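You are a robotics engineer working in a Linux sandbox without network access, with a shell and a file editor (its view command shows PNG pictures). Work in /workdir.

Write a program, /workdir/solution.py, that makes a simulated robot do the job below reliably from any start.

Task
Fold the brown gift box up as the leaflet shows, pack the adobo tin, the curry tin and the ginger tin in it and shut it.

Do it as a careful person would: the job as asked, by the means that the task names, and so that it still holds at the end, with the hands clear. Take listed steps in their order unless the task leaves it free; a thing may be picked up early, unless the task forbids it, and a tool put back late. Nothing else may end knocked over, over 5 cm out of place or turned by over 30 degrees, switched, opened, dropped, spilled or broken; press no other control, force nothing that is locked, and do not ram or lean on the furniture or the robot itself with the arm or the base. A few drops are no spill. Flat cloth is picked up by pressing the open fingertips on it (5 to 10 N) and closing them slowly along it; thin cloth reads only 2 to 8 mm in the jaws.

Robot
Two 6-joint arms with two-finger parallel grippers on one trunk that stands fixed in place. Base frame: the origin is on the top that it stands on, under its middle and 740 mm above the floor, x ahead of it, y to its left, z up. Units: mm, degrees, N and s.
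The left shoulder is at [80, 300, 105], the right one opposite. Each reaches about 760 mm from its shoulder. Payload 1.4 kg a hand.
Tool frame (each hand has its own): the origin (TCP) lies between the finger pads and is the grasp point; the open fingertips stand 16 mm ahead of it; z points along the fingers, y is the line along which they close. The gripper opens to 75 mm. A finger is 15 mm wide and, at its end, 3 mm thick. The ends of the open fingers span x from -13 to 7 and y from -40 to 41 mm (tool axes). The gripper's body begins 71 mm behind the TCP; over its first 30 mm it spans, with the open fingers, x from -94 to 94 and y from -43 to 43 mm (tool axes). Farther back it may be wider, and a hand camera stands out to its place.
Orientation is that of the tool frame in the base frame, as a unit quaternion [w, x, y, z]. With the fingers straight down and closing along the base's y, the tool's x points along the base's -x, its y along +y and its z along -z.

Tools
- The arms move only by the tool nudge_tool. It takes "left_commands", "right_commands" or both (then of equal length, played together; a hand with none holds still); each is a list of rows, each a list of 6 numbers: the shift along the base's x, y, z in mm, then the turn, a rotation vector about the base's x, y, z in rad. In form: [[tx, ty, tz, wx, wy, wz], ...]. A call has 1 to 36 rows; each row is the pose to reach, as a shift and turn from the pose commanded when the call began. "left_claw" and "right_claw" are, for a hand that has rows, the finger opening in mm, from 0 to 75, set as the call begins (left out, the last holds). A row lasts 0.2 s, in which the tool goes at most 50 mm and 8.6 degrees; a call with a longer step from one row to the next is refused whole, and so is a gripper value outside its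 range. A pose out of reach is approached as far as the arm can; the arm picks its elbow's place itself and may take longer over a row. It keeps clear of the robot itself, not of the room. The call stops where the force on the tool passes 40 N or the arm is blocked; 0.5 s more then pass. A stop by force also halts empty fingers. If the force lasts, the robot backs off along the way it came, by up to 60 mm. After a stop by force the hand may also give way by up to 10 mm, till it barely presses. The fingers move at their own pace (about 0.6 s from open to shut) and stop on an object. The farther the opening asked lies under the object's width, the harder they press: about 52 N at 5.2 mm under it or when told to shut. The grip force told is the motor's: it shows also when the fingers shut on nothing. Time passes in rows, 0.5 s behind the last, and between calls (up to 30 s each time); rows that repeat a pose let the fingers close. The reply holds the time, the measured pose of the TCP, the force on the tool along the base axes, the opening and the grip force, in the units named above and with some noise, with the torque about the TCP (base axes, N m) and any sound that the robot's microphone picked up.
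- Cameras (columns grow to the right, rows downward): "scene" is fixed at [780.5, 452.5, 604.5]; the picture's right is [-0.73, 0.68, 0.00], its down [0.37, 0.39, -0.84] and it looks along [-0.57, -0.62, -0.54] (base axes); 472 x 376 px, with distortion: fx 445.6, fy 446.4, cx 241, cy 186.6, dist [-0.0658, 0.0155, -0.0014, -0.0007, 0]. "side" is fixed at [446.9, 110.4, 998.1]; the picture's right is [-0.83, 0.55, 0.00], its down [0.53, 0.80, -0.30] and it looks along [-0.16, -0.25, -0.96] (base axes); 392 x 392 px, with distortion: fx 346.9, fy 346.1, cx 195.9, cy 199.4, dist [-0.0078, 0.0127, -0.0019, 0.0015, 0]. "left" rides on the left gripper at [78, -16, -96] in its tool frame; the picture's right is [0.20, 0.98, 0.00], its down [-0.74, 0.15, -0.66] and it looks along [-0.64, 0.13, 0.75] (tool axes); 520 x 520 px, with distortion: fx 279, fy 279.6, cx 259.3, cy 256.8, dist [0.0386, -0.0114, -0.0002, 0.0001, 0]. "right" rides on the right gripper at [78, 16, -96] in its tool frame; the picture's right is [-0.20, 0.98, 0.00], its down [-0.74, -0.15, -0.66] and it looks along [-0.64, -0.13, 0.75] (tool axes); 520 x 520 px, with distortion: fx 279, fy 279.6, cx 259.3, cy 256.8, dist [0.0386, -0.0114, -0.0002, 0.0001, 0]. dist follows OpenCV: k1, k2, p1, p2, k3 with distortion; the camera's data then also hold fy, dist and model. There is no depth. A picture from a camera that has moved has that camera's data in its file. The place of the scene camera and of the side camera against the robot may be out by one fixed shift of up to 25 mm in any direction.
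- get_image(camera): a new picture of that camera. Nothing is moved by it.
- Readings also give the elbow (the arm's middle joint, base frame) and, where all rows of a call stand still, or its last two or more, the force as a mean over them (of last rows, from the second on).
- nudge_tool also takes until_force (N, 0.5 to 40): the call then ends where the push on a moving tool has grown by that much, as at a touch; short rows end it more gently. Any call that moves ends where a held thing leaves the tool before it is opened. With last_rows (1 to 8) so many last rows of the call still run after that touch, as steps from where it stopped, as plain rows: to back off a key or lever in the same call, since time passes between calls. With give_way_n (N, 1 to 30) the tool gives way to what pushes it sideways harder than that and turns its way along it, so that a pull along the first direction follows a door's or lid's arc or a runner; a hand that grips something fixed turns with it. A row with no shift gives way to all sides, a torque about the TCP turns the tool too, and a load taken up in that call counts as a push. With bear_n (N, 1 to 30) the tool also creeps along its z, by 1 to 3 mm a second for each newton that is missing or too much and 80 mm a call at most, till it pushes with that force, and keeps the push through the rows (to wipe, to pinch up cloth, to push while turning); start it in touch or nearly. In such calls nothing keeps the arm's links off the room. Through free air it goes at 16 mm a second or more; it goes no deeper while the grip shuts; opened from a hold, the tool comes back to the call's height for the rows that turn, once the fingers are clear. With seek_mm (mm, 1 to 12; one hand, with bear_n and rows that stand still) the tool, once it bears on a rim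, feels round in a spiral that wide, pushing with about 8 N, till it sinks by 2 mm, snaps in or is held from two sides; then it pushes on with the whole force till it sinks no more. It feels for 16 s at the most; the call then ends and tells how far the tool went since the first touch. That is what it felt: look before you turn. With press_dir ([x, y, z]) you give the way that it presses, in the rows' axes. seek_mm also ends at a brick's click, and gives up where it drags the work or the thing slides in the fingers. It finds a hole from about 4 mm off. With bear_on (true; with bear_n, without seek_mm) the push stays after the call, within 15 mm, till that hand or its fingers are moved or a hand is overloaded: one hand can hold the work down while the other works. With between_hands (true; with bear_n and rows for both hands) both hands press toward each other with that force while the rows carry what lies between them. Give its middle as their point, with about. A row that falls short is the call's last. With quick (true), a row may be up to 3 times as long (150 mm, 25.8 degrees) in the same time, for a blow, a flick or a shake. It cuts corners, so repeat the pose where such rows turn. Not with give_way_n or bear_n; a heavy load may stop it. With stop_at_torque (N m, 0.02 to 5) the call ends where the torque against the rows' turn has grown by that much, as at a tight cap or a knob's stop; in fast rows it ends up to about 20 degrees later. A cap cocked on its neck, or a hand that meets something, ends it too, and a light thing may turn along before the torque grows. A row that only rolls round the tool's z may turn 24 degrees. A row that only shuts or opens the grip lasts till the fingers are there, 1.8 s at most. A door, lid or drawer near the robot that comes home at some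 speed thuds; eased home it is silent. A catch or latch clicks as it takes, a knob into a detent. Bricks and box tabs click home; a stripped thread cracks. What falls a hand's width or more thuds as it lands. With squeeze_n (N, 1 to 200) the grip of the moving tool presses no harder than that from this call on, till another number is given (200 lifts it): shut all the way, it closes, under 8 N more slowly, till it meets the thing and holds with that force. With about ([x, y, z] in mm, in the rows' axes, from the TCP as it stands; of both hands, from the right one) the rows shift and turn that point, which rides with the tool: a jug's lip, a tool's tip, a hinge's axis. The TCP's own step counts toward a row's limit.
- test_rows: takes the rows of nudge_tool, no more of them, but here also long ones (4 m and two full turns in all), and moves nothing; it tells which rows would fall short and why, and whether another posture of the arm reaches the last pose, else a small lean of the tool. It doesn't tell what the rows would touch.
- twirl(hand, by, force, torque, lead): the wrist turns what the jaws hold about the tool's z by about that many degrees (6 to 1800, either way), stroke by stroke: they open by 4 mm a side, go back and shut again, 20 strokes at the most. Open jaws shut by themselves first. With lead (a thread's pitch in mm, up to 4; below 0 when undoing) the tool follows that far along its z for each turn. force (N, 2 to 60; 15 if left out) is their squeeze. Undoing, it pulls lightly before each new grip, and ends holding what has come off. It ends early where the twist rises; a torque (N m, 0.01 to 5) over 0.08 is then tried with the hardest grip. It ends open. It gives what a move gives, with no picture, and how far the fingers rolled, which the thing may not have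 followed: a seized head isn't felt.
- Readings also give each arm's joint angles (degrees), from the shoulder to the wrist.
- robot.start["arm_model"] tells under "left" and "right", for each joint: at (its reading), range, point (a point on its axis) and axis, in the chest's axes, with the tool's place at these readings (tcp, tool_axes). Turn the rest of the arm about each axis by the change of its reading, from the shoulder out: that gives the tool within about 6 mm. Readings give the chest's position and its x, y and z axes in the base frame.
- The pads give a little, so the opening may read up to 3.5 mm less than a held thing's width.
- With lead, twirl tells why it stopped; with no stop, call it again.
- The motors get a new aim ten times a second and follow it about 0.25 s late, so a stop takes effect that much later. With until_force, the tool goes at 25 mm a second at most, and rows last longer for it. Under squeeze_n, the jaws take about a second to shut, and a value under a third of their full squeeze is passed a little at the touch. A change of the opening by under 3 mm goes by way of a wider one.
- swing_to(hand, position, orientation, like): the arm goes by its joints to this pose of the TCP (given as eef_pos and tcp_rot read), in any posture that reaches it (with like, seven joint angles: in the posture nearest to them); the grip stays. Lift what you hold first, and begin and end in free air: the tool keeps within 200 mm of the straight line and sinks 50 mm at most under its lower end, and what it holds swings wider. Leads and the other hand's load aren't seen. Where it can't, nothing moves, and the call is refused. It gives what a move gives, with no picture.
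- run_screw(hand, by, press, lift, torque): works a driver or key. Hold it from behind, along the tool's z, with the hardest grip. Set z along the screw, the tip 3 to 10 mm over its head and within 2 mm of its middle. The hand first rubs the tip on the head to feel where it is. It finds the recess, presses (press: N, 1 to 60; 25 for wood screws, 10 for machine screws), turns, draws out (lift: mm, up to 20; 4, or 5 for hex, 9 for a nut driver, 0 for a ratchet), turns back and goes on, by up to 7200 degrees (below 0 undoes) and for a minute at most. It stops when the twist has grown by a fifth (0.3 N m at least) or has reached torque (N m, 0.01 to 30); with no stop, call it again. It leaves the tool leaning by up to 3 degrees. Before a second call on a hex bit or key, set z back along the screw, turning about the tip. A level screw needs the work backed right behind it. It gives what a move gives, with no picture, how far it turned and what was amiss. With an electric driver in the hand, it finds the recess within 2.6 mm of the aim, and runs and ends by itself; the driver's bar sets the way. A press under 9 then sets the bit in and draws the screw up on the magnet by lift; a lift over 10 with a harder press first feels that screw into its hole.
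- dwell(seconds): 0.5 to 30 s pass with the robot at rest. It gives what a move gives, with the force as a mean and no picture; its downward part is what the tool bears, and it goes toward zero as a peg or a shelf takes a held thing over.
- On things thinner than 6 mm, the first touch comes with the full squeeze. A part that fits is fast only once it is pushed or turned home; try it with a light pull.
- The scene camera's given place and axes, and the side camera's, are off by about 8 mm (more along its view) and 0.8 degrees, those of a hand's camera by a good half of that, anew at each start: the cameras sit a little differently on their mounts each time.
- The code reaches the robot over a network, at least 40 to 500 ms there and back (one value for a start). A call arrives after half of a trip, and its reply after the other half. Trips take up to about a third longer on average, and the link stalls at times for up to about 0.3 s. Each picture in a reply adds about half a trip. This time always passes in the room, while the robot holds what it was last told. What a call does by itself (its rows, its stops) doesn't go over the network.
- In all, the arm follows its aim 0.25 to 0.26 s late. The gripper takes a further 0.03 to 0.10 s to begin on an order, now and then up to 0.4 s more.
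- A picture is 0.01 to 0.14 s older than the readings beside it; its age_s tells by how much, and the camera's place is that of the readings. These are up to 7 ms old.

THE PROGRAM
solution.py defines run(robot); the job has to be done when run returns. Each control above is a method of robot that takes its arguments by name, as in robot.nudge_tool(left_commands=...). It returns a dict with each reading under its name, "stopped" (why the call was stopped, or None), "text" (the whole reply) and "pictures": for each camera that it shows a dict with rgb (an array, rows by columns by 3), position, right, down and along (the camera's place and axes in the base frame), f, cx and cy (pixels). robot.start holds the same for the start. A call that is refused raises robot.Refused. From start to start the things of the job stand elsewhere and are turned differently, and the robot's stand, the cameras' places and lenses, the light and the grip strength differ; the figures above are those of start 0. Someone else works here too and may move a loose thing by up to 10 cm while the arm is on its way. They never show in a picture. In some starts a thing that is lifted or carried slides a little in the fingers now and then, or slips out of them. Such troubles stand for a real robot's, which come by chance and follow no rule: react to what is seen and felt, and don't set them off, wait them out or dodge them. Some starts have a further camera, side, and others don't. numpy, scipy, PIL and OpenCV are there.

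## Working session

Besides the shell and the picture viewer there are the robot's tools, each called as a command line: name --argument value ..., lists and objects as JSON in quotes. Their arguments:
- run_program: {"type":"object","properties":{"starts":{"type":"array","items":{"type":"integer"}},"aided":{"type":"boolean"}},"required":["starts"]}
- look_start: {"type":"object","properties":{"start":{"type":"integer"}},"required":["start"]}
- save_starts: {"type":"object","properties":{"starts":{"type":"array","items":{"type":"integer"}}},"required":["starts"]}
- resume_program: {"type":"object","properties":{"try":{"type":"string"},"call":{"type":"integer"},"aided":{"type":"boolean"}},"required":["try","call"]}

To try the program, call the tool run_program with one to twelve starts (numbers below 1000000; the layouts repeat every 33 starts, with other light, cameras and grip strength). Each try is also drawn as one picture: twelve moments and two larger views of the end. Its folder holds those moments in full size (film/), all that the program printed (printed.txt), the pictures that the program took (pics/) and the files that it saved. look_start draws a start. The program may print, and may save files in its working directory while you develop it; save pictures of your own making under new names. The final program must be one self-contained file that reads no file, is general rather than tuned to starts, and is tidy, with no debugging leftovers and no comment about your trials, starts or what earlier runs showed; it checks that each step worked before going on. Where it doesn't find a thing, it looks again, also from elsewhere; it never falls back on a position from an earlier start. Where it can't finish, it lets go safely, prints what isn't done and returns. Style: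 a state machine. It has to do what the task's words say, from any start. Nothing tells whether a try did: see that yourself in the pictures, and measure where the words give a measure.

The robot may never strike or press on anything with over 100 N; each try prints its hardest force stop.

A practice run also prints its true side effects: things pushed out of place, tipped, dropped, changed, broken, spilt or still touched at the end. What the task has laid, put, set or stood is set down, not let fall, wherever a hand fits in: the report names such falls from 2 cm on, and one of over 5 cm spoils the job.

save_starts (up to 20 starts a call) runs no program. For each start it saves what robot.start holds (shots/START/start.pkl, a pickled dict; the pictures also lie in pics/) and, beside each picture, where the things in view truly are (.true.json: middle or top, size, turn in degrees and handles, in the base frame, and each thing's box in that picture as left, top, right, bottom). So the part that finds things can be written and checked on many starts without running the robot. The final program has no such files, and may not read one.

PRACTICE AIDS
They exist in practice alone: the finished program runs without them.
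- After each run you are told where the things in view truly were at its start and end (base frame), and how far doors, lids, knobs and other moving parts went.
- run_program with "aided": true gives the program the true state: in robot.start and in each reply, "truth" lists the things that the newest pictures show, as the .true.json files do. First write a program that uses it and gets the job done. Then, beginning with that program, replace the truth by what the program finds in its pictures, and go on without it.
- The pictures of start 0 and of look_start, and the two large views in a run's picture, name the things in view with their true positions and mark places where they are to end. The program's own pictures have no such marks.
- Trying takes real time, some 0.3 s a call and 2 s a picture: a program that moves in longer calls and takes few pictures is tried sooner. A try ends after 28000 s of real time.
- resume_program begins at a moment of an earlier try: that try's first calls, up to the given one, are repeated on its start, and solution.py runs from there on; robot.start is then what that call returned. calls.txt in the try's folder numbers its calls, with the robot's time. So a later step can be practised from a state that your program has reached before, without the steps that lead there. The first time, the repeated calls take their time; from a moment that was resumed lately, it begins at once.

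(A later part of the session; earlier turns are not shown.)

```bash
cd /workdir; wc -l dev/*.py
```

```text
   77 dev/arm.py
   19 dev/base.py
   33 dev/cam.py
   19 dev/dry.py
   20 dev/e1.py
   17 dev/e10.py
   29 dev/e11.py
   10 dev/e12.py
   20 dev/e13.py
    8 dev/e14.py
   12 dev/e15.py
   18 dev/e16.py
   20 dev/e17.py
   13 dev/e18.py
   17 dev/e19.py
   30 dev/e2.py
   13 dev/e20.py
   16 dev/e21.py
   13 dev/e22.py
    9 dev/e23.py
    3 dev/e24.py
   42 dev/e3.py
   24 dev/e4.py
   19 dev/e5.py
   37 dev/e6.py
   32 dev/e7.py
   28 dev/e8.py
   28 dev/e9.py
   69 dev/kin.py
   19 dev/mont.py
    5 dev/off.py
   35 dev/p1.py
  160 dev/p2.py
  224 dev/xlib.py
 1138 total
```

```bash
cd /workdir; cat dev/xlib.py; cat dev/p2.py
```

```text
import pickle
np.set_printoptions(suppress=True, precision=1, linewidth=200)
HANDS = ("left", "right")
TIP = np.array([0, 0, 16.])
KP = np.array([80, 80, 80, 10, 10, 10.])
FOOT = {"left": np.array([60, 300, 0.]), "right": np.array([60, -300, 0.])}
def radial(h, p): return unit((p - FOOT[h]) * [1, 1, 0])
BAND = np.array([0.35, 1.05, 0.85, 0.75, 0.7, 0.75])
CAL = {'right': [1.47, -0.12, 1.0, 2.63, 3.02, -1.03, 18.63, 2.54, -1.07, -0.46, -0.63, 0.93, 0.42, -2.54, 0.0], 'left': [-0.44, 0.39, 0.34, 1.38, 0.18, 0.33, 6.51, -1.42, -1.58, 0.35, -0.65, -0.71, 0.08, -1.63, -0.0]}


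def blend(a, b, t):
    return a[0] + (b[0] - a[0]) * t, Rotation.from_rotvec(rotvec(b[1] @ a[1].T) * t).as_matrix() @ a[1]


def six(f):
    return np.r_[f, np.zeros(6 - len(f))]


class Unreachable(Exception):
    pass


class X:
    def __init__(self, robot, state=None, model=None):
        self.robot = robot
        self.now = robot.start
        self.model = model or robot.start["arm_model"]
        self.arm = {h: Arm(self.model[h], np.array([0, 0, 105.])) for h in HANDS}
        for h in HANDS:
            self.arm[h].error = np.array(CAL[h])
        self.truth, self.log, self.n = {}, [], 0
        self.take(robot.start)
        self.sent = {h: self.q(h) for h in HANDS}
        self.goal = {h: self.q(h) for h in HANDS}
        self.lead = {h: np.zeros(6) for h in HANDS}
        self.push = {h: np.zeros(3) for h in HANDS}
        if state:
            self.sent, self.goal, self.lead, self.push = ({h: np.array(v) for h, v in d.items()} for d in state[:4])
            self.n = state[4]
            self.truth = state[5] if len(state) > 5 else {}

    def take(self, reply):
        if "left_eef_pos" in reply:
            self.now = reply
        for t in reply.get("truth", []) or []:
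            self.truth[t["name"].replace("brown gift box ", "")] = t
        return reply

    def q(self, h):
        return np.array(self.now[h + "_joint angles"], float)[Arm.JOINTS]

    def pose(self, h):
        return self.arm[h].true(self.q(h))

    def aim(self, h):
        return self.arm[h].true(self.goal[h])

    def force(self, h):
        return np.array(self.now[h + "_wrist_force"], float)

    def send(self, cmds, claws=None, **kw):
        n = max(len(c) for c in cmds.values())
        cmds = {h: np.array([self.sent[h]] + (list(c) + [c[-1]] * n)[:n]) for h, c in cmds.items()}
        parts = np.ones(n)
        for h, c in cmds.items():
            p, r = self.arm[h].read(c)
            parts = np.maximum(parts, np.ceil(np.maximum(np.linalg.norm(np.diff(p, axis=0), axis=1) / 46, Rotation.from_matrix(r[1:] @ r[:-1].transpose(0, 2, 1)).magnitude() / 0.14)))
        cmds = {h: [c[i] + (c[i + 1] - c[i]) * (j + 1) / parts[i] for i in range(n) for j in range(int(parts[i]))] for h, c in cmds.items()}
        n = int(parts.sum())
        for i in range(0, n, 36):
            args, ends = dict(kw), {}
            for h, c in cmds.items():
                c = np.array((list(c) + [c[-1]] * n)[i:min(n, i + 36)])
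                p0, r0 = self.arm[h].read(self.sent[h])
                p, r = self.arm[h].read(c)
                args[h + "_commands"] = np.c_[p - p0, Rotation.from_matrix(r @ r0.T).as_rotvec()].tolist()
                ends[h] = c[-1]
                if claws and h in claws and i == 0:
                    args[h + "_claw"] = claws[h]
            reply = self.take(self.robot.nudge_tool(**args))
            self.sent.update(ends)
            extra = [l for l in reply["text"].split("\n") if any(w in l for w in ("short", "sound", "click", "thud", "heard", "micro"))]
            if extra: print("   !!", self.n + 1, [e[-110:] for e in extra])
            if reply["stopped"]:
                print("STOPPED", self.n + 1, reply["stopped"])
                for h in HANDS:
                    self.sent[h] = self.goal[h] = self.q(h); self.lead[h] = np.zeros(6); self.push[h] = np.zeros(3)
            self.note("nudge", reply)
            if reply["stopped"] and "until_force" not in kw:
                self.pic("side", "scene"); print(self.state()); raise Unreachable("stopped")
            if reply["stopped"]:
                break
        return reply

    def relax(self, h, force=None):
        q = self.q(h)
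        self.goal[h], self.push[h], self.lead[h] = q, six(force if force is not None else [0, 0, 0]), np.zeros(6)
        q = q + self.bend(h, q, self.push[h])
        self.send({h: [self.sent[h] + (q - self.sent[h]) * t for t in (0.34, 0.67, 1)]})

    def expect(self, *a): pass

    def dwell(self, seconds):
        self.note("dwell", self.take(self.robot.dwell(seconds=seconds)))

    def note(self, kind, reply):
        self.n += 1
        self.log.append({"kind": kind, "n": self.n, "state": [{h: v.tolist() for h, v in d.items()} for d in (self.sent, self.goal, self.lead, self.push)] + [self.n, dict(self.truth)],
                         "reply": {k: v for k, v in reply.items() if k != "pictures"}})

    def bend(self, h, q, force):
        if not np.any(force):
            return np.zeros(6)
        p, r = self.arm[h].true(q + np.vstack([np.zeros(6), np.eye(6) * 0.01]))
        tip = p + r @ TIP
        jac = np.c_[(tip[1:] - tip[0]) / 1000, Rotation.from_matrix(r[1:] @ r[0].T).as_rotvec()] / math.radians(0.01)
        return np.degrees(jac @ six(force) / KP)

    def playq(self, paths, claws=None, hold=2, comp=3, **kw):
        cmds = {}
        for h, qs in paths.items():
            lead, last, out = self.lead[h], self.goal[h] + self.bend(h, self.goal[h], self.push[h]), []
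            for q in qs:
                self.goal[h], self.push[h] = q[:6], (q[6:] if len(q) > 6 else self.push[h])
                q = self.goal[h] + self.bend(h, self.goal[h], self.push[h])
                lead = np.clip(lead + comp * (q - last), np.minimum(-BAND, lead), np.maximum(BAND, lead))
                last = q
                out.append(q + lead)
            cmds[h] = out + out[-1:] * hold
            self.lead[h] = lead
        return self.send(cmds, claws, **kw)

    def ik(self, h, pose):
        q, room = self.arm[h].solve(np.array(pose[0], float), pose[1])
        if room < 3:
            raise Unreachable(f"{h} {pose[0]} z={pose[1][:, 2]} q={q} room={room:.1f}")
        return q

    def route(self, h, poses, mm=25, deg=5):
        out, a, fa = [], self.aim(h), six(self.push[h])
        for b in poses:
            fb = six(b[2]) if len(b) > 2 else np.zeros(6)
            b = (np.array(b[0], float), b[1])
            n = max(1, math.ceil(np.linalg.norm(b[0] - a[0]) / mm), math.ceil(np.degrees(np.linalg.norm(rotvec(b[1] @ a[1].T))) / deg), math.ceil(np.linalg.norm((fb - fa)[:3]) / 3))
            out += [np.r_[self.ik(h, blend(a, b, (i + 1) / n)), fa + (fb - fa) * (i + 1) / n] for i in range(n)]
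            a, fa = b, fb
        return out

    def jroute(self, h, qb):
        qa, n = self.goal[h], 1
        while True:
            qs = qa + (qb - qa) * np.linspace(0, 1, n + 1)[:, None]
            p, r = self.arm[h].true(qs)
            if np.linalg.norm(np.diff(p, axis=0), axis=1).max() < 30 and Rotation.from_matrix(r[1:] @ r[:-1].transpose(0, 2, 1)).magnitude().max() < 0.085:
                return list(qs[1:])
            n += 1 + n // 4

    def go(self, h, *poses, mm=25, deg=5, claw=None, **kw):
        return self.playq({h: self.route(h, poses, mm, deg)}, None if claw is None else {h: claw}, **kw)

    def fly(self, h, pose, claw=None):
        return self.playq({h: self.jroute(h, self.ik(h, pose))}, None if claw is None else {h: claw})

    def both(self, left, right, mm=25, deg=5, claws=None, **kw):
        return self.playq({"left": self.route("left", left, mm, deg), "right": self.route("right", right, mm, deg)}, claws, **kw)

    def by(self, h, d, **kw):
        p, r = self.aim(h)
        return self.go(h, (p + np.array(d, float), r), **kw)

    def claw(self, h, gap, rows=4, **kw):
        return self.playq({h: [self.goal[h]] * rows}, {h: gap}, **kw)

    def settle(self, h, times=1):
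        for _ in range(times):
            q = self.q(h); e = self.goal[h] - q; lead = self.sent[h] - q
            cmd = np.where(abs(e) < 0.12, self.sent[h], np.where(e * lead > 0.5 * BAND * abs(e), self.sent[h] + e, self.goal[h] + np.sign(e) * BAND * 0.9))
            self.lead[h] = cmd - self.goal[h]
            self.send({h: [cmd] * 3})

    def pic(self, *cams):
        for cam in cams:
            reply = self.take(self.robot.get_image(camera=cam))
            self.note("pic " + cam, reply)
        return View(reply["pictures"][cam])

    def save(self):
        pickle.dump({"log": self.log, "model": self.model, "start": {k: v for k, v in self.robot.start.items() if k != "pictures"}}, open("log.pkl", "wb"))

    def show(self, tag, h, tip=(0, 0, 16)):
        p, r = self.pose(h); a, ar = self.aim(h); c, B = self.box()
        p, a = p + r @ tip, a + ar @ tip
        print(f"{self.n} {tag} {h[0]} tip={B.T @ (p - c)} err={B.T @ (p - a)} rot={np.degrees(B.T @ rotvec(r @ ar.T)).round()} gap={self.now[h + '_finger_gap']:.0f}", self.state())

    def state(self):
        b = self.truth["brown gift box"]
        short = lambda k: "".join(w[0] for w in k.split())
        return f"box {b['centre'][0]:.0f},{b['centre'][1]:.0f},{b['centre'][2]:.0f} y{b['yaw']:.0f} t{b['tilt']} " + " ".join(f"{short(k)}={t['now']:.0f}" for k, t in sorted(self.truth.items()) if "now" in t and abs(t["now"]) > 0.5)

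    def box(self):
        b = self.truth["brown gift box"]
        yaw = math.radians(b["yaw"])
        f = np.array([math.sin(yaw), -math.cos(yaw), 0])
        return np.array([*b["centre"][:2], 0.0]), np.column_stack([f, np.cross(UP, f), UP])

    def P(self, f, u, z):
        c, B = self.box()
        return c + B @ [f, u, z]


def run(robot):
    x = X(robot, *RESUME) if "RESUME" in globals() else X(robot)
    try:
        main(x)
    except Unreachable as e:
        print("UNREACHABLE", e)
    finally:
        x.save()


def hold(x, h, f, u, lean=0.4, force=15, toward=None):
    p = x.P(f, u, 3); rad = radial(h, p); R = tool_axes(-UP + lean * (rad if toward is None else toward), -rad); p = p - R @ TIP
    x.fly(h, (p + UP * 90, R), claw=0); x.go(h, (p + UP * 12, R)); x.go(h, (p, R), (p, R, -UP * force), mm=6)

cosd = lambda a: math.cos(math.radians(a)); sind = lambda a: math.sin(math.radians(a))
def at(p, R, F=(0, 0, 0), tip=TIP, M=(0, 0, 0)):
    F = np.array(F, float)
    return p - R @ tip, R, np.r_[F, np.cross(R @ (np.array(tip) - TIP), F) / 1000 + M]
def S(x, tag, h, cams=("side",)): x.pic(*cams); x.show(tag, h)

def drag(x, h, loc, to, yaw, N=5, mu=0.7):
    c, B = x.box(); f, u = B[:, 0], B[:, 1]
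    R = tool_axes(-UP, -u); p = x.P(*loc, 4)
    turn = rot(UP, yaw - x.truth["brown gift box"]["yaw"]); p2 = np.r_[to, 0] + turn @ (p - c); d = unit(p2 - p)
    x.fly(h, at(p + UP * 40, R)[:2], claw=75); x.go(h, at(p + UP * 8, R)); x.go(h, at(p, R, -UP * N), mm=6); S(x, "pressed", h)
    x.go(h, at(p + 10 * d, R, (d * mu - UP) * N), at(p2, turn @ R, (d * mu - UP) * N), mm=15); S(x, "dragged", h)
    x.go(h, at(p2, turn @ R), at(p2 + UP * 40, turn @ R)); S(x, "up", h)

def span(x, h, U, t0, t1, a=6, sq=8, N=12, side=-1, pics=(), gap=66, release=True):
    c, B = x.box(); f, u = B[:, 0], B[:, 1]
    def T(t, z, n, gap=75):
        R = tool_axes(-UP * cosd(t) + f * sind(t), side * u)
        s = -np.sign(R[:, 1] @ f)
        return at(c + B @ [64 - a, U, z], R, -UP * n, (0, s * (gap / 2), 16))
    x.fly(h, T(5, 65, 0)[:2], claw=75); x.go(h, T(0, 14, 0)); x.go(h, T(t0, 5, 0), T(t0, 4, N), mm=5)
    S(x, "press", h, ("side",) + pics)
    x.go(h, T(t0, 4, N, gap), claw=0, squeeze_n=sq, hold=1)
    x.go(h, T((t0 + t1) / 2, 4, N, gap), deg=7, hold=1); S(x, "half", h, ("side",) + pics)
    x.go(h, T(t1, 4, N, gap), deg=7); S(x, "tilted", h, ("side",) + pics)
    if release:
        x.go(h, T(t1, 4, N, 75), claw=75)
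        x.go(h, T(t1, 4, 0), T(10, 70, 0), deg=7); S(x, "off", h)

def frame(cx, cy, yaw):
    f = np.array([sind(yaw), -cosd(yaw), 0]); return np.array([cx, cy, 0.]), np.column_stack([f, np.cross(UP, f), UP])

def wallpose(c, B, U, sk, side, th=0, w=90, lift=0, F=(0, 0, 0), where=None, r=34):
    d = B @ [cosd(w), 0, sind(w)]
    p = c + B @ [-64 + 128 * cosd(th), U, 2 + 128 * sind(th) + lift] + r * d
    F = B @ np.array(F, float)
    M = np.zeros(3) if where is None else np.cross(c + B @ where - p, F) / 1000
    return at(p, tool_axes(-d * cosd(sk) + B[:, 1] * sind(sk), side * B[:, 1]), F, M=M)

def regrip(x, h, U, sk, side, r=34, fly=False):
    c, B = x.box(); a = x.truth["front wall"]["now"]; out = B[:, 0] * max(0, 64 * cosd(a) - 25)
    p, R, _ = wallpose(c, B, U, sk, side, r=r); low = UP * 64 * (sind(a) - 1)
    if fly: x.fly(h, (p + out - R[:, 2] * 55, R), claw=75)
    else: x.go(h, (p + out - R[:, 2] * 55, R), claw=75)
    x.go(h, (p + out + low, R), mm=12)
    x.go(h, wallpose(c, B, U, sk, side, r=r, F=(0, 0, -3)), claw=0, squeeze_n=200, mm=6, hold=4)

def stand(x, h, c, B, U, sk, side, wait=30):
    def T(th, w, Mf, back=False):
        Mb = 5 * min(th, max(27, .47 * th)) if not back else 5 * max(0, th - 82)
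        s = 55; N = max(Mb / s, 1 if back else 3)
        if th == 0: return wallpose(c, B, U, sk, side, th, w, F=(0, 0, -4), where=(64 - Mf / 4, U, 0))
        k = np.clip((128 * cosd(th) + s - Mf / N) / max(1, 128 * sind(th)), -0.5, 0.6)
        s = Mf / N + k * 128 * sind(th) - 128 * cosd(th)
        return wallpose(c, B, U, sk, side, th, w, F=(-k * N, 0, -N), where=(-64 - s, U, 0))
    for part in (((0, 120, 270), (0, 145, 340)), ((15, 160, 340), (30, 172, 330), (45, 175, 270)), ((60, 175, 200), (75, 175, 120)), ((90, 170, 20), (110, 160, -120)), ((130, 152, -135), (145, 150, -140))):
        x.go(h, *[T(*p) for p in part], mm=15); S(x, str(part[-1]), h, ("side", "scene"))
    x.dwell(wait); S(x, "held", h)
    x.go(h, *[T(th, w, 0, True) for th, w in ((130, 150), (110, 150), (90, 140), (60, 125), (30, 105), (10, 95))], wallpose(c, B, U, sk, side), mm=15); S(x, "down", h, ("side", "scene"))

def earpose(c, B, sg, e, sk, w=0, r=38, a=30, lift=0, F=(0, 0, 0), M=(0, 0, 0), shift=0):
    f, u = B[:, 0], B[:, 1]; W = rot(u, -w); o = sg * u
    d = W @ (o * cosd(e) + UP * sind(e)); al = W @ f
    p = c + 64 * f + 2 * UP + al * a + o * (100 + shift) + d * r + UP * lift
    R = tool_axes(-d * cosd(sk) + al * sind(sk), -al)
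    return at(p, R, B @ np.array(F, float), (0, 0, 0), B @ np.array(M, float))
def lean_pose(p, direction, degrees, xdir): 
    return tool_axes(-UP * cosd(degrees) + unit(direction) * sind(degrees), xdir)

def lidpose(c, B, sg, phi, lam=0, U=85, d=62, dip=0, sk=0, F=(0, 0, 0), M=(0, 0, 0), dn=0, tip=TIP):
    f, u = B[:, 0], B[:, 1]; way = lambda a: -f * cosd(a) + UP * sind(a)
    d2, n = way(phi + lam), way(phi + lam + 90)
    p = c - 64 * f + 2 * UP + 65 * way(phi) + d * d2 + sg * U * u + dn * n
    z = (-sg * u * cosd(sk) - d2 * sind(sk)) * cosd(dip) - n * sind(dip)
    return at(p, tool_axes(z, -d2), B @ np.array(F, float), tip, B @ np.array(M, float))
def seat(x, h, depth=35, force=8):
    p, R = x.aim(h); x.go(h, (p - UP * depth, R), mm=4, until_force=force)
    p, R = x.pose(h) if x.now.get('stopped') else (p, R); x.go(h, (p, R, -UP * 6))
def poke(c, B, sg, fu, z, tilt, psi=0, kind="A", F=(0, 0, 0), tip=TIP):
    f, o = B[:, 0], sg * B[:, 1]; lean = o * cosd(psi) + f * sind(psi); across = f * cosd(psi) - o * sind(psi)
    R = tool_axes(-UP * cosd(tilt) - lean * sind(tilt), {"A": across, "a": -across, "B": lean * cosd(tilt) - UP * sind(tilt), "b": UP * sind(tilt) - lean * cosd(tilt)}[kind])
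    return at(c + f * fu[0] + o * fu[1] + UP * z, R, f * F[0] + o * F[1] + UP * F[2], tip)
def earpt(end, e, r=42, off=6):
    return (end * (64 - r * sind(e) + off * cosd(e)), 100 + r * cosd(e) + off * sind(e))
def poke(c, B, sg, fu, z, a, b=0, chi=90, F=(0, 0, 0), tip=TIP):
    f, o = B[:, 0], sg * B[:, 1]; tan = lambda v: math.tan(math.radians(v))
    zt = unit(-UP - o * tan(a) - f * tan(b)); y = np.cross(-UP, f * cosd(chi) + o * sind(chi))
    return at(c + f * fu[0] + o * fu[1] + UP * z, tool_axes(zt, np.cross(y, zt)), f * F[0] + o * F[1] + UP * F[2], tip)
def ears(x, h, sg):
    c, B = x.box(); K = lambda *a, **k: poke(c, B, sg, *a, **k)
    x.fly(h, K((-95, 210), 70, 50, 5)[:2], claw=0)
    x.go(h, K((-100, 148), 35, 52, 5), *[K(earpt(-1, e, r), 33, a, b, F=(1.5 * cosd(e), -1.5 * sind(e), 0)) for e, r, a, b in ((0, 48, 52, 5), (30, 48, 52, 12), (60, 44, 48, 20), (90, 42, 42, 20))], mm=12); S(x, "back ear", h, ("side", "scene"))
    x.go(h, K((0, 175), 40, 42, 10), K((95, 185), 40, 38, 5), K((95, 142), 28, 38, 5), *[K(earpt(1, e), 28, 38, 0, F=(-1.5 * cosd(e), -1.5 * sind(e), 0)) for e in (0, 30, 60, 88)], mm=15); S(x, "front ear", h, ("side", "scene"))
    x.go(h, K((5, 175), 30, 38)); x.go(h, K((0, 170), 25, 38), claw=48); S(x, "pre ram", h, ("side", "scene"))
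    x.go(h, K((0, 125), 25, 38), K((0, 100), 25, 38, F=(0, -3, 0)), K((0, 72), 25, 38, F=(0, -3, 0)), mm=12); S(x, "ram", h, ("side", "scene"))
    x.go(h, K((0, 48), 25, 35, F=(0, -2, 0)), claw=75, mm=8, hold=4); S(x, "spread", h, ("side", "scene", h))
    x.dwell(20)
    x.go(h, K((0, 100), 25, 38), K((0, 180), 35, 38), claw=40); S(x, "out", h, ("side", "scene"))
def holdwall(x, g, U, sk, side, to, down=12):
    c, B = x.box(); p, R, _ = wallpose(c, B, U, sk, side)
    x.fly(g, (p - R[:, 2] * 80 + B[:, 0] * 15, R), claw=75)
    regrip(x, g, U, sk, side); x.go(g, wallpose(*frame(*to), U, sk, side), mm=15); x.expect(*to)
    seat(x, g); p, R = x.aim(g); x.go(g, (p, R, -UP * down)); S(x, "hold", g, ("side", "scene"))
def seat(x, h, down=8):
    p, R = x.aim(h); x.go(h, (p - UP * 8, R, -UP * 16))
    p = np.r_[p[:2], x.pose(h)[0][2] + 2]; x.go(h, (p, R, -UP * down), hold=1)
def holdwall(x, g, U, sk, side, to, down=12):
    c, B = x.box(); p, R, _ = wallpose(c, B, U, sk, side)
    x.fly(g, (p - R[:, 2] * 80 + B[:, 0] * 15, R), claw=75)
    regrip(x, g, U, sk, side); x.go(g, wallpose(*frame(*to), U, sk, side), mm=15); x.expect(*to)
    seat(x, g, down); S(x, "hold", g, ("side", "scene"))
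def ears(x, h, sg, gap=60):
    c, B = x.box(); K = lambda *a, **k: poke(c, B, sg, *a, **k)
    sy = np.sign(K((0, 0), 0, 0)[1][:, 1] @ B[:, 0]); rear, fore = (0, -sy * gap / 2, 16), (0, sy * gap / 2, 16)
    x.fly(h, K((-100, 230), 80, 50, 10, tip=rear)[:2], claw=gap)
    x.go(h, K((-95, 170), 32, 50, 15, tip=rear), K((-95, 138), 30, 50, 15, tip=rear)); S(x, "behind", h, ("side", h))
    x.go(h, *[K(earpt(-1, e, r, 2), 30, a, b, F=(cosd(e), -sind(e), 0), tip=rear) for e, r, a, b in ((0, 40, 50, 15), (30, 42, 50, 15), (60, 42, 48, 15), (85, 42, 45, 15))], mm=12); S(x, "back ear", h, ("side", h))
    x.go(h, K((-22, 185), 35, 42, 5, tip=rear), K((90, 185), 35, 38, 0, tip=fore), K((90, 138), 28, 38, 0, tip=fore), *[K(earpt(1, e, 42, 2), 28, 38, 0, F=(-cosd(e), -sind(e), 0), tip=fore) for e in (0, 30, 60)], mm=15); S(x, "front ear", h, ("side", h))
    x.go(h, K((0, 165), 25, 38)); S(x, "pre ram", h, ("side", h))
    x.go(h, K((0, 125), 25, 38), K((0, 100), 25, 38, F=(0, -3.5, 0)), K((0, 75), 25, 38, F=(0, -3, 0)), mm=12); S(x, "ram", h, ("side", h))
    x.go(h, K((0, 55), 25, 35, F=(0, -1.5, 0)), claw=75, mm=8, hold=4); S(x, "spread", h, ("side", "scene", h))
    x.dwell(25)
    x.go(h, K((0, 100), 25, 38), K((0, 180), 35, 38), claw=40); S(x, "out", h, ("side", "scene"))
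def ears(x, h, sg, gap=60):
    c, B = x.box(); K = lambda *a, **k: poke(c, B, sg, *a, **k)
    sy = np.sign(K((0, 0), 0, 0)[1][:, 1] @ B[:, 0]); fore = (0, sy * gap / 2, 16)
    x.fly(h, K((-115, 230), 80, 58, 0, 0)[:2], claw=0)
    x.go(h, K((-115, 175), 38, 58, 0, 0), K((-105, 138), 35, 58, 0, 0)); S(x, "behind", h, ("side", h))
    x.go(h, *[K(earpt(-1, e, r, 4), 35, 58, b, -b / 1.6, F=(cosd(e), -sind(e), 0)) for e, r, b in ((0, 38, 0), (30, 42, 5), (60, 44, 15), (80, 44, 24))], mm=12); S(x, "back ear", h, ("side", h))
    x.go(h, K((-15, 200), 50, 55, 10, 0)); x.fly(h, K((90, 200), 45, 38, 0, tip=fore)[:2], claw=gap)
    x.go(h, K((90, 138), 28, 38, 0, tip=fore), *[K(earpt(1, e, 42, 2), 28, 38, 0, F=(-cosd(e), -sind(e), 0), tip=fore) for e in (0, 30, 70)], mm=15); S(x, "front ear", h, ("side", h))
    x.go(h, K((0, 165), 25, 38)); S(x, "pre ram", h, ("side", h))
    x.go(h, K((0, 125), 25, 38), K((0, 100), 25, 38, F=(0, -3.5, 0)), K((0, 75), 25, 38, F=(0, -3, 0)), mm=12); S(x, "ram", h, ("side", h))
    x.go(h, K((0, 55), 25, 35, F=(0, -1.5, 0)), claw=75, mm=8, hold=4); S(x, "spread", h, ("side", "scene", h))
    x.dwell(25)
    x.go(h, K((0, 100), 25, 38), K((0, 180), 35, 38), claw=40); S(x, "out", h, ("side", "scene"))
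def ears(x, h, sg, gap=66):
    c, B = x.box(); K = lambda *a, **k: poke(c, B, sg, *a, **k)
    x.fly(h, K((-115, 230), 80, 58, 0, 0)[:2], claw=0)
    x.go(h, K((-115, 175), 38, 58, 0, 0), K((-105, 138), 35, 58, 0, 0))
    x.go(h, *[K(np.add(earpt(-1, e, r, 4), (-6, 0)), 35, 57, b, -b / 1.6, F=(cosd(e), -1.3 * sind(e), 0)) for e, r, b in ((0, 38, 0), (30, 42, 5), (60, 44, 15), (85, 44, 26), (115, 42, 38))], mm=12, hold=12); S(x, "back ear", h, ("side", h))
    x.go(h, K((-10, 200), 50, 55, 10, 0)); x.fly(h, K((95, 200), 45, 38, 0)[:2])
    x.go(h, K((95, 138), 28, 38, 0), *[K(earpt(1, e, 42, 4), 28, 38, 0, F=(-cosd(e), -sind(e), 0)) for e in (0, 30, 60, 100)], mm=15, hold=10); S(x, "front ear", h, ("side", h))
    x.go(h, K((15, 175), 28, 38)); x.go(h, K((-4, 170), 25, 38), claw=gap); S(x, "pre ram", h, ("side", h))
    x.go(h, K((-4, 125), 25, 38), K((-4, 100), 25, 38, F=(0, -3.5, 0)), K((-4, 75), 25, 38, F=(0, -3, 0)), mm=12); S(x, "ram", h, ("side", h))
    x.go(h, K((-6, 55), 25, 35, F=(0, -1.5, 0)), claw=75, mm=8, hold=4); S(x, "spread", h, ("side", "scene", h))
    x.dwell(25)
    x.go(h, K((0, 100), 25, 38), K((0, 180), 35, 38), claw=30); S(x, "out", h, ("side", "scene"))
def tilted(c, B, sg, pose, deg):
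    T = rot(B[:, 0], sg * deg); o = c - sg * 103 * B[:, 1]
    return o + T @ (pose[0] - o), T @ pose[1]
def chain_in(x, h, g, sg, down=12):
    c, B = x.box(); K = lambda *a, **k: poke(c, B, sg, *a, chi=0, **k); held = x.aim(g)
    x.fly(h, K((0, 290), 50, 50, 15)[:2], claw=0)
    x.go(g, tilted(c, B, sg, held, 9)); S(x, "tilt", g, ("side", "scene"))
    x.go(h, K((0, 275), 12, 50, 15), K((0, 215), 12, 50, 15), mm=15); S(x, "under", h, ("side", "scene", h))
    x.both(*[[K((0, 205), 45, 50, 15)], [held, (*held, -UP * down)]][::1 if h == "left" else -1], mm=10); S(x, "up", h, ("side", "scene", h))
    for u, z, a, F in ((175, 75, 48, (0, -.7, .7)), (145, 85, 42, (0, -1.2, .5)), (115, 88, 35, (0, -1.7, 0))):
        x.go(h, K((0, u), z, a, 20, F=F), mm=12); S(x, f"u{u}", h, ("side", "scene", h))
```

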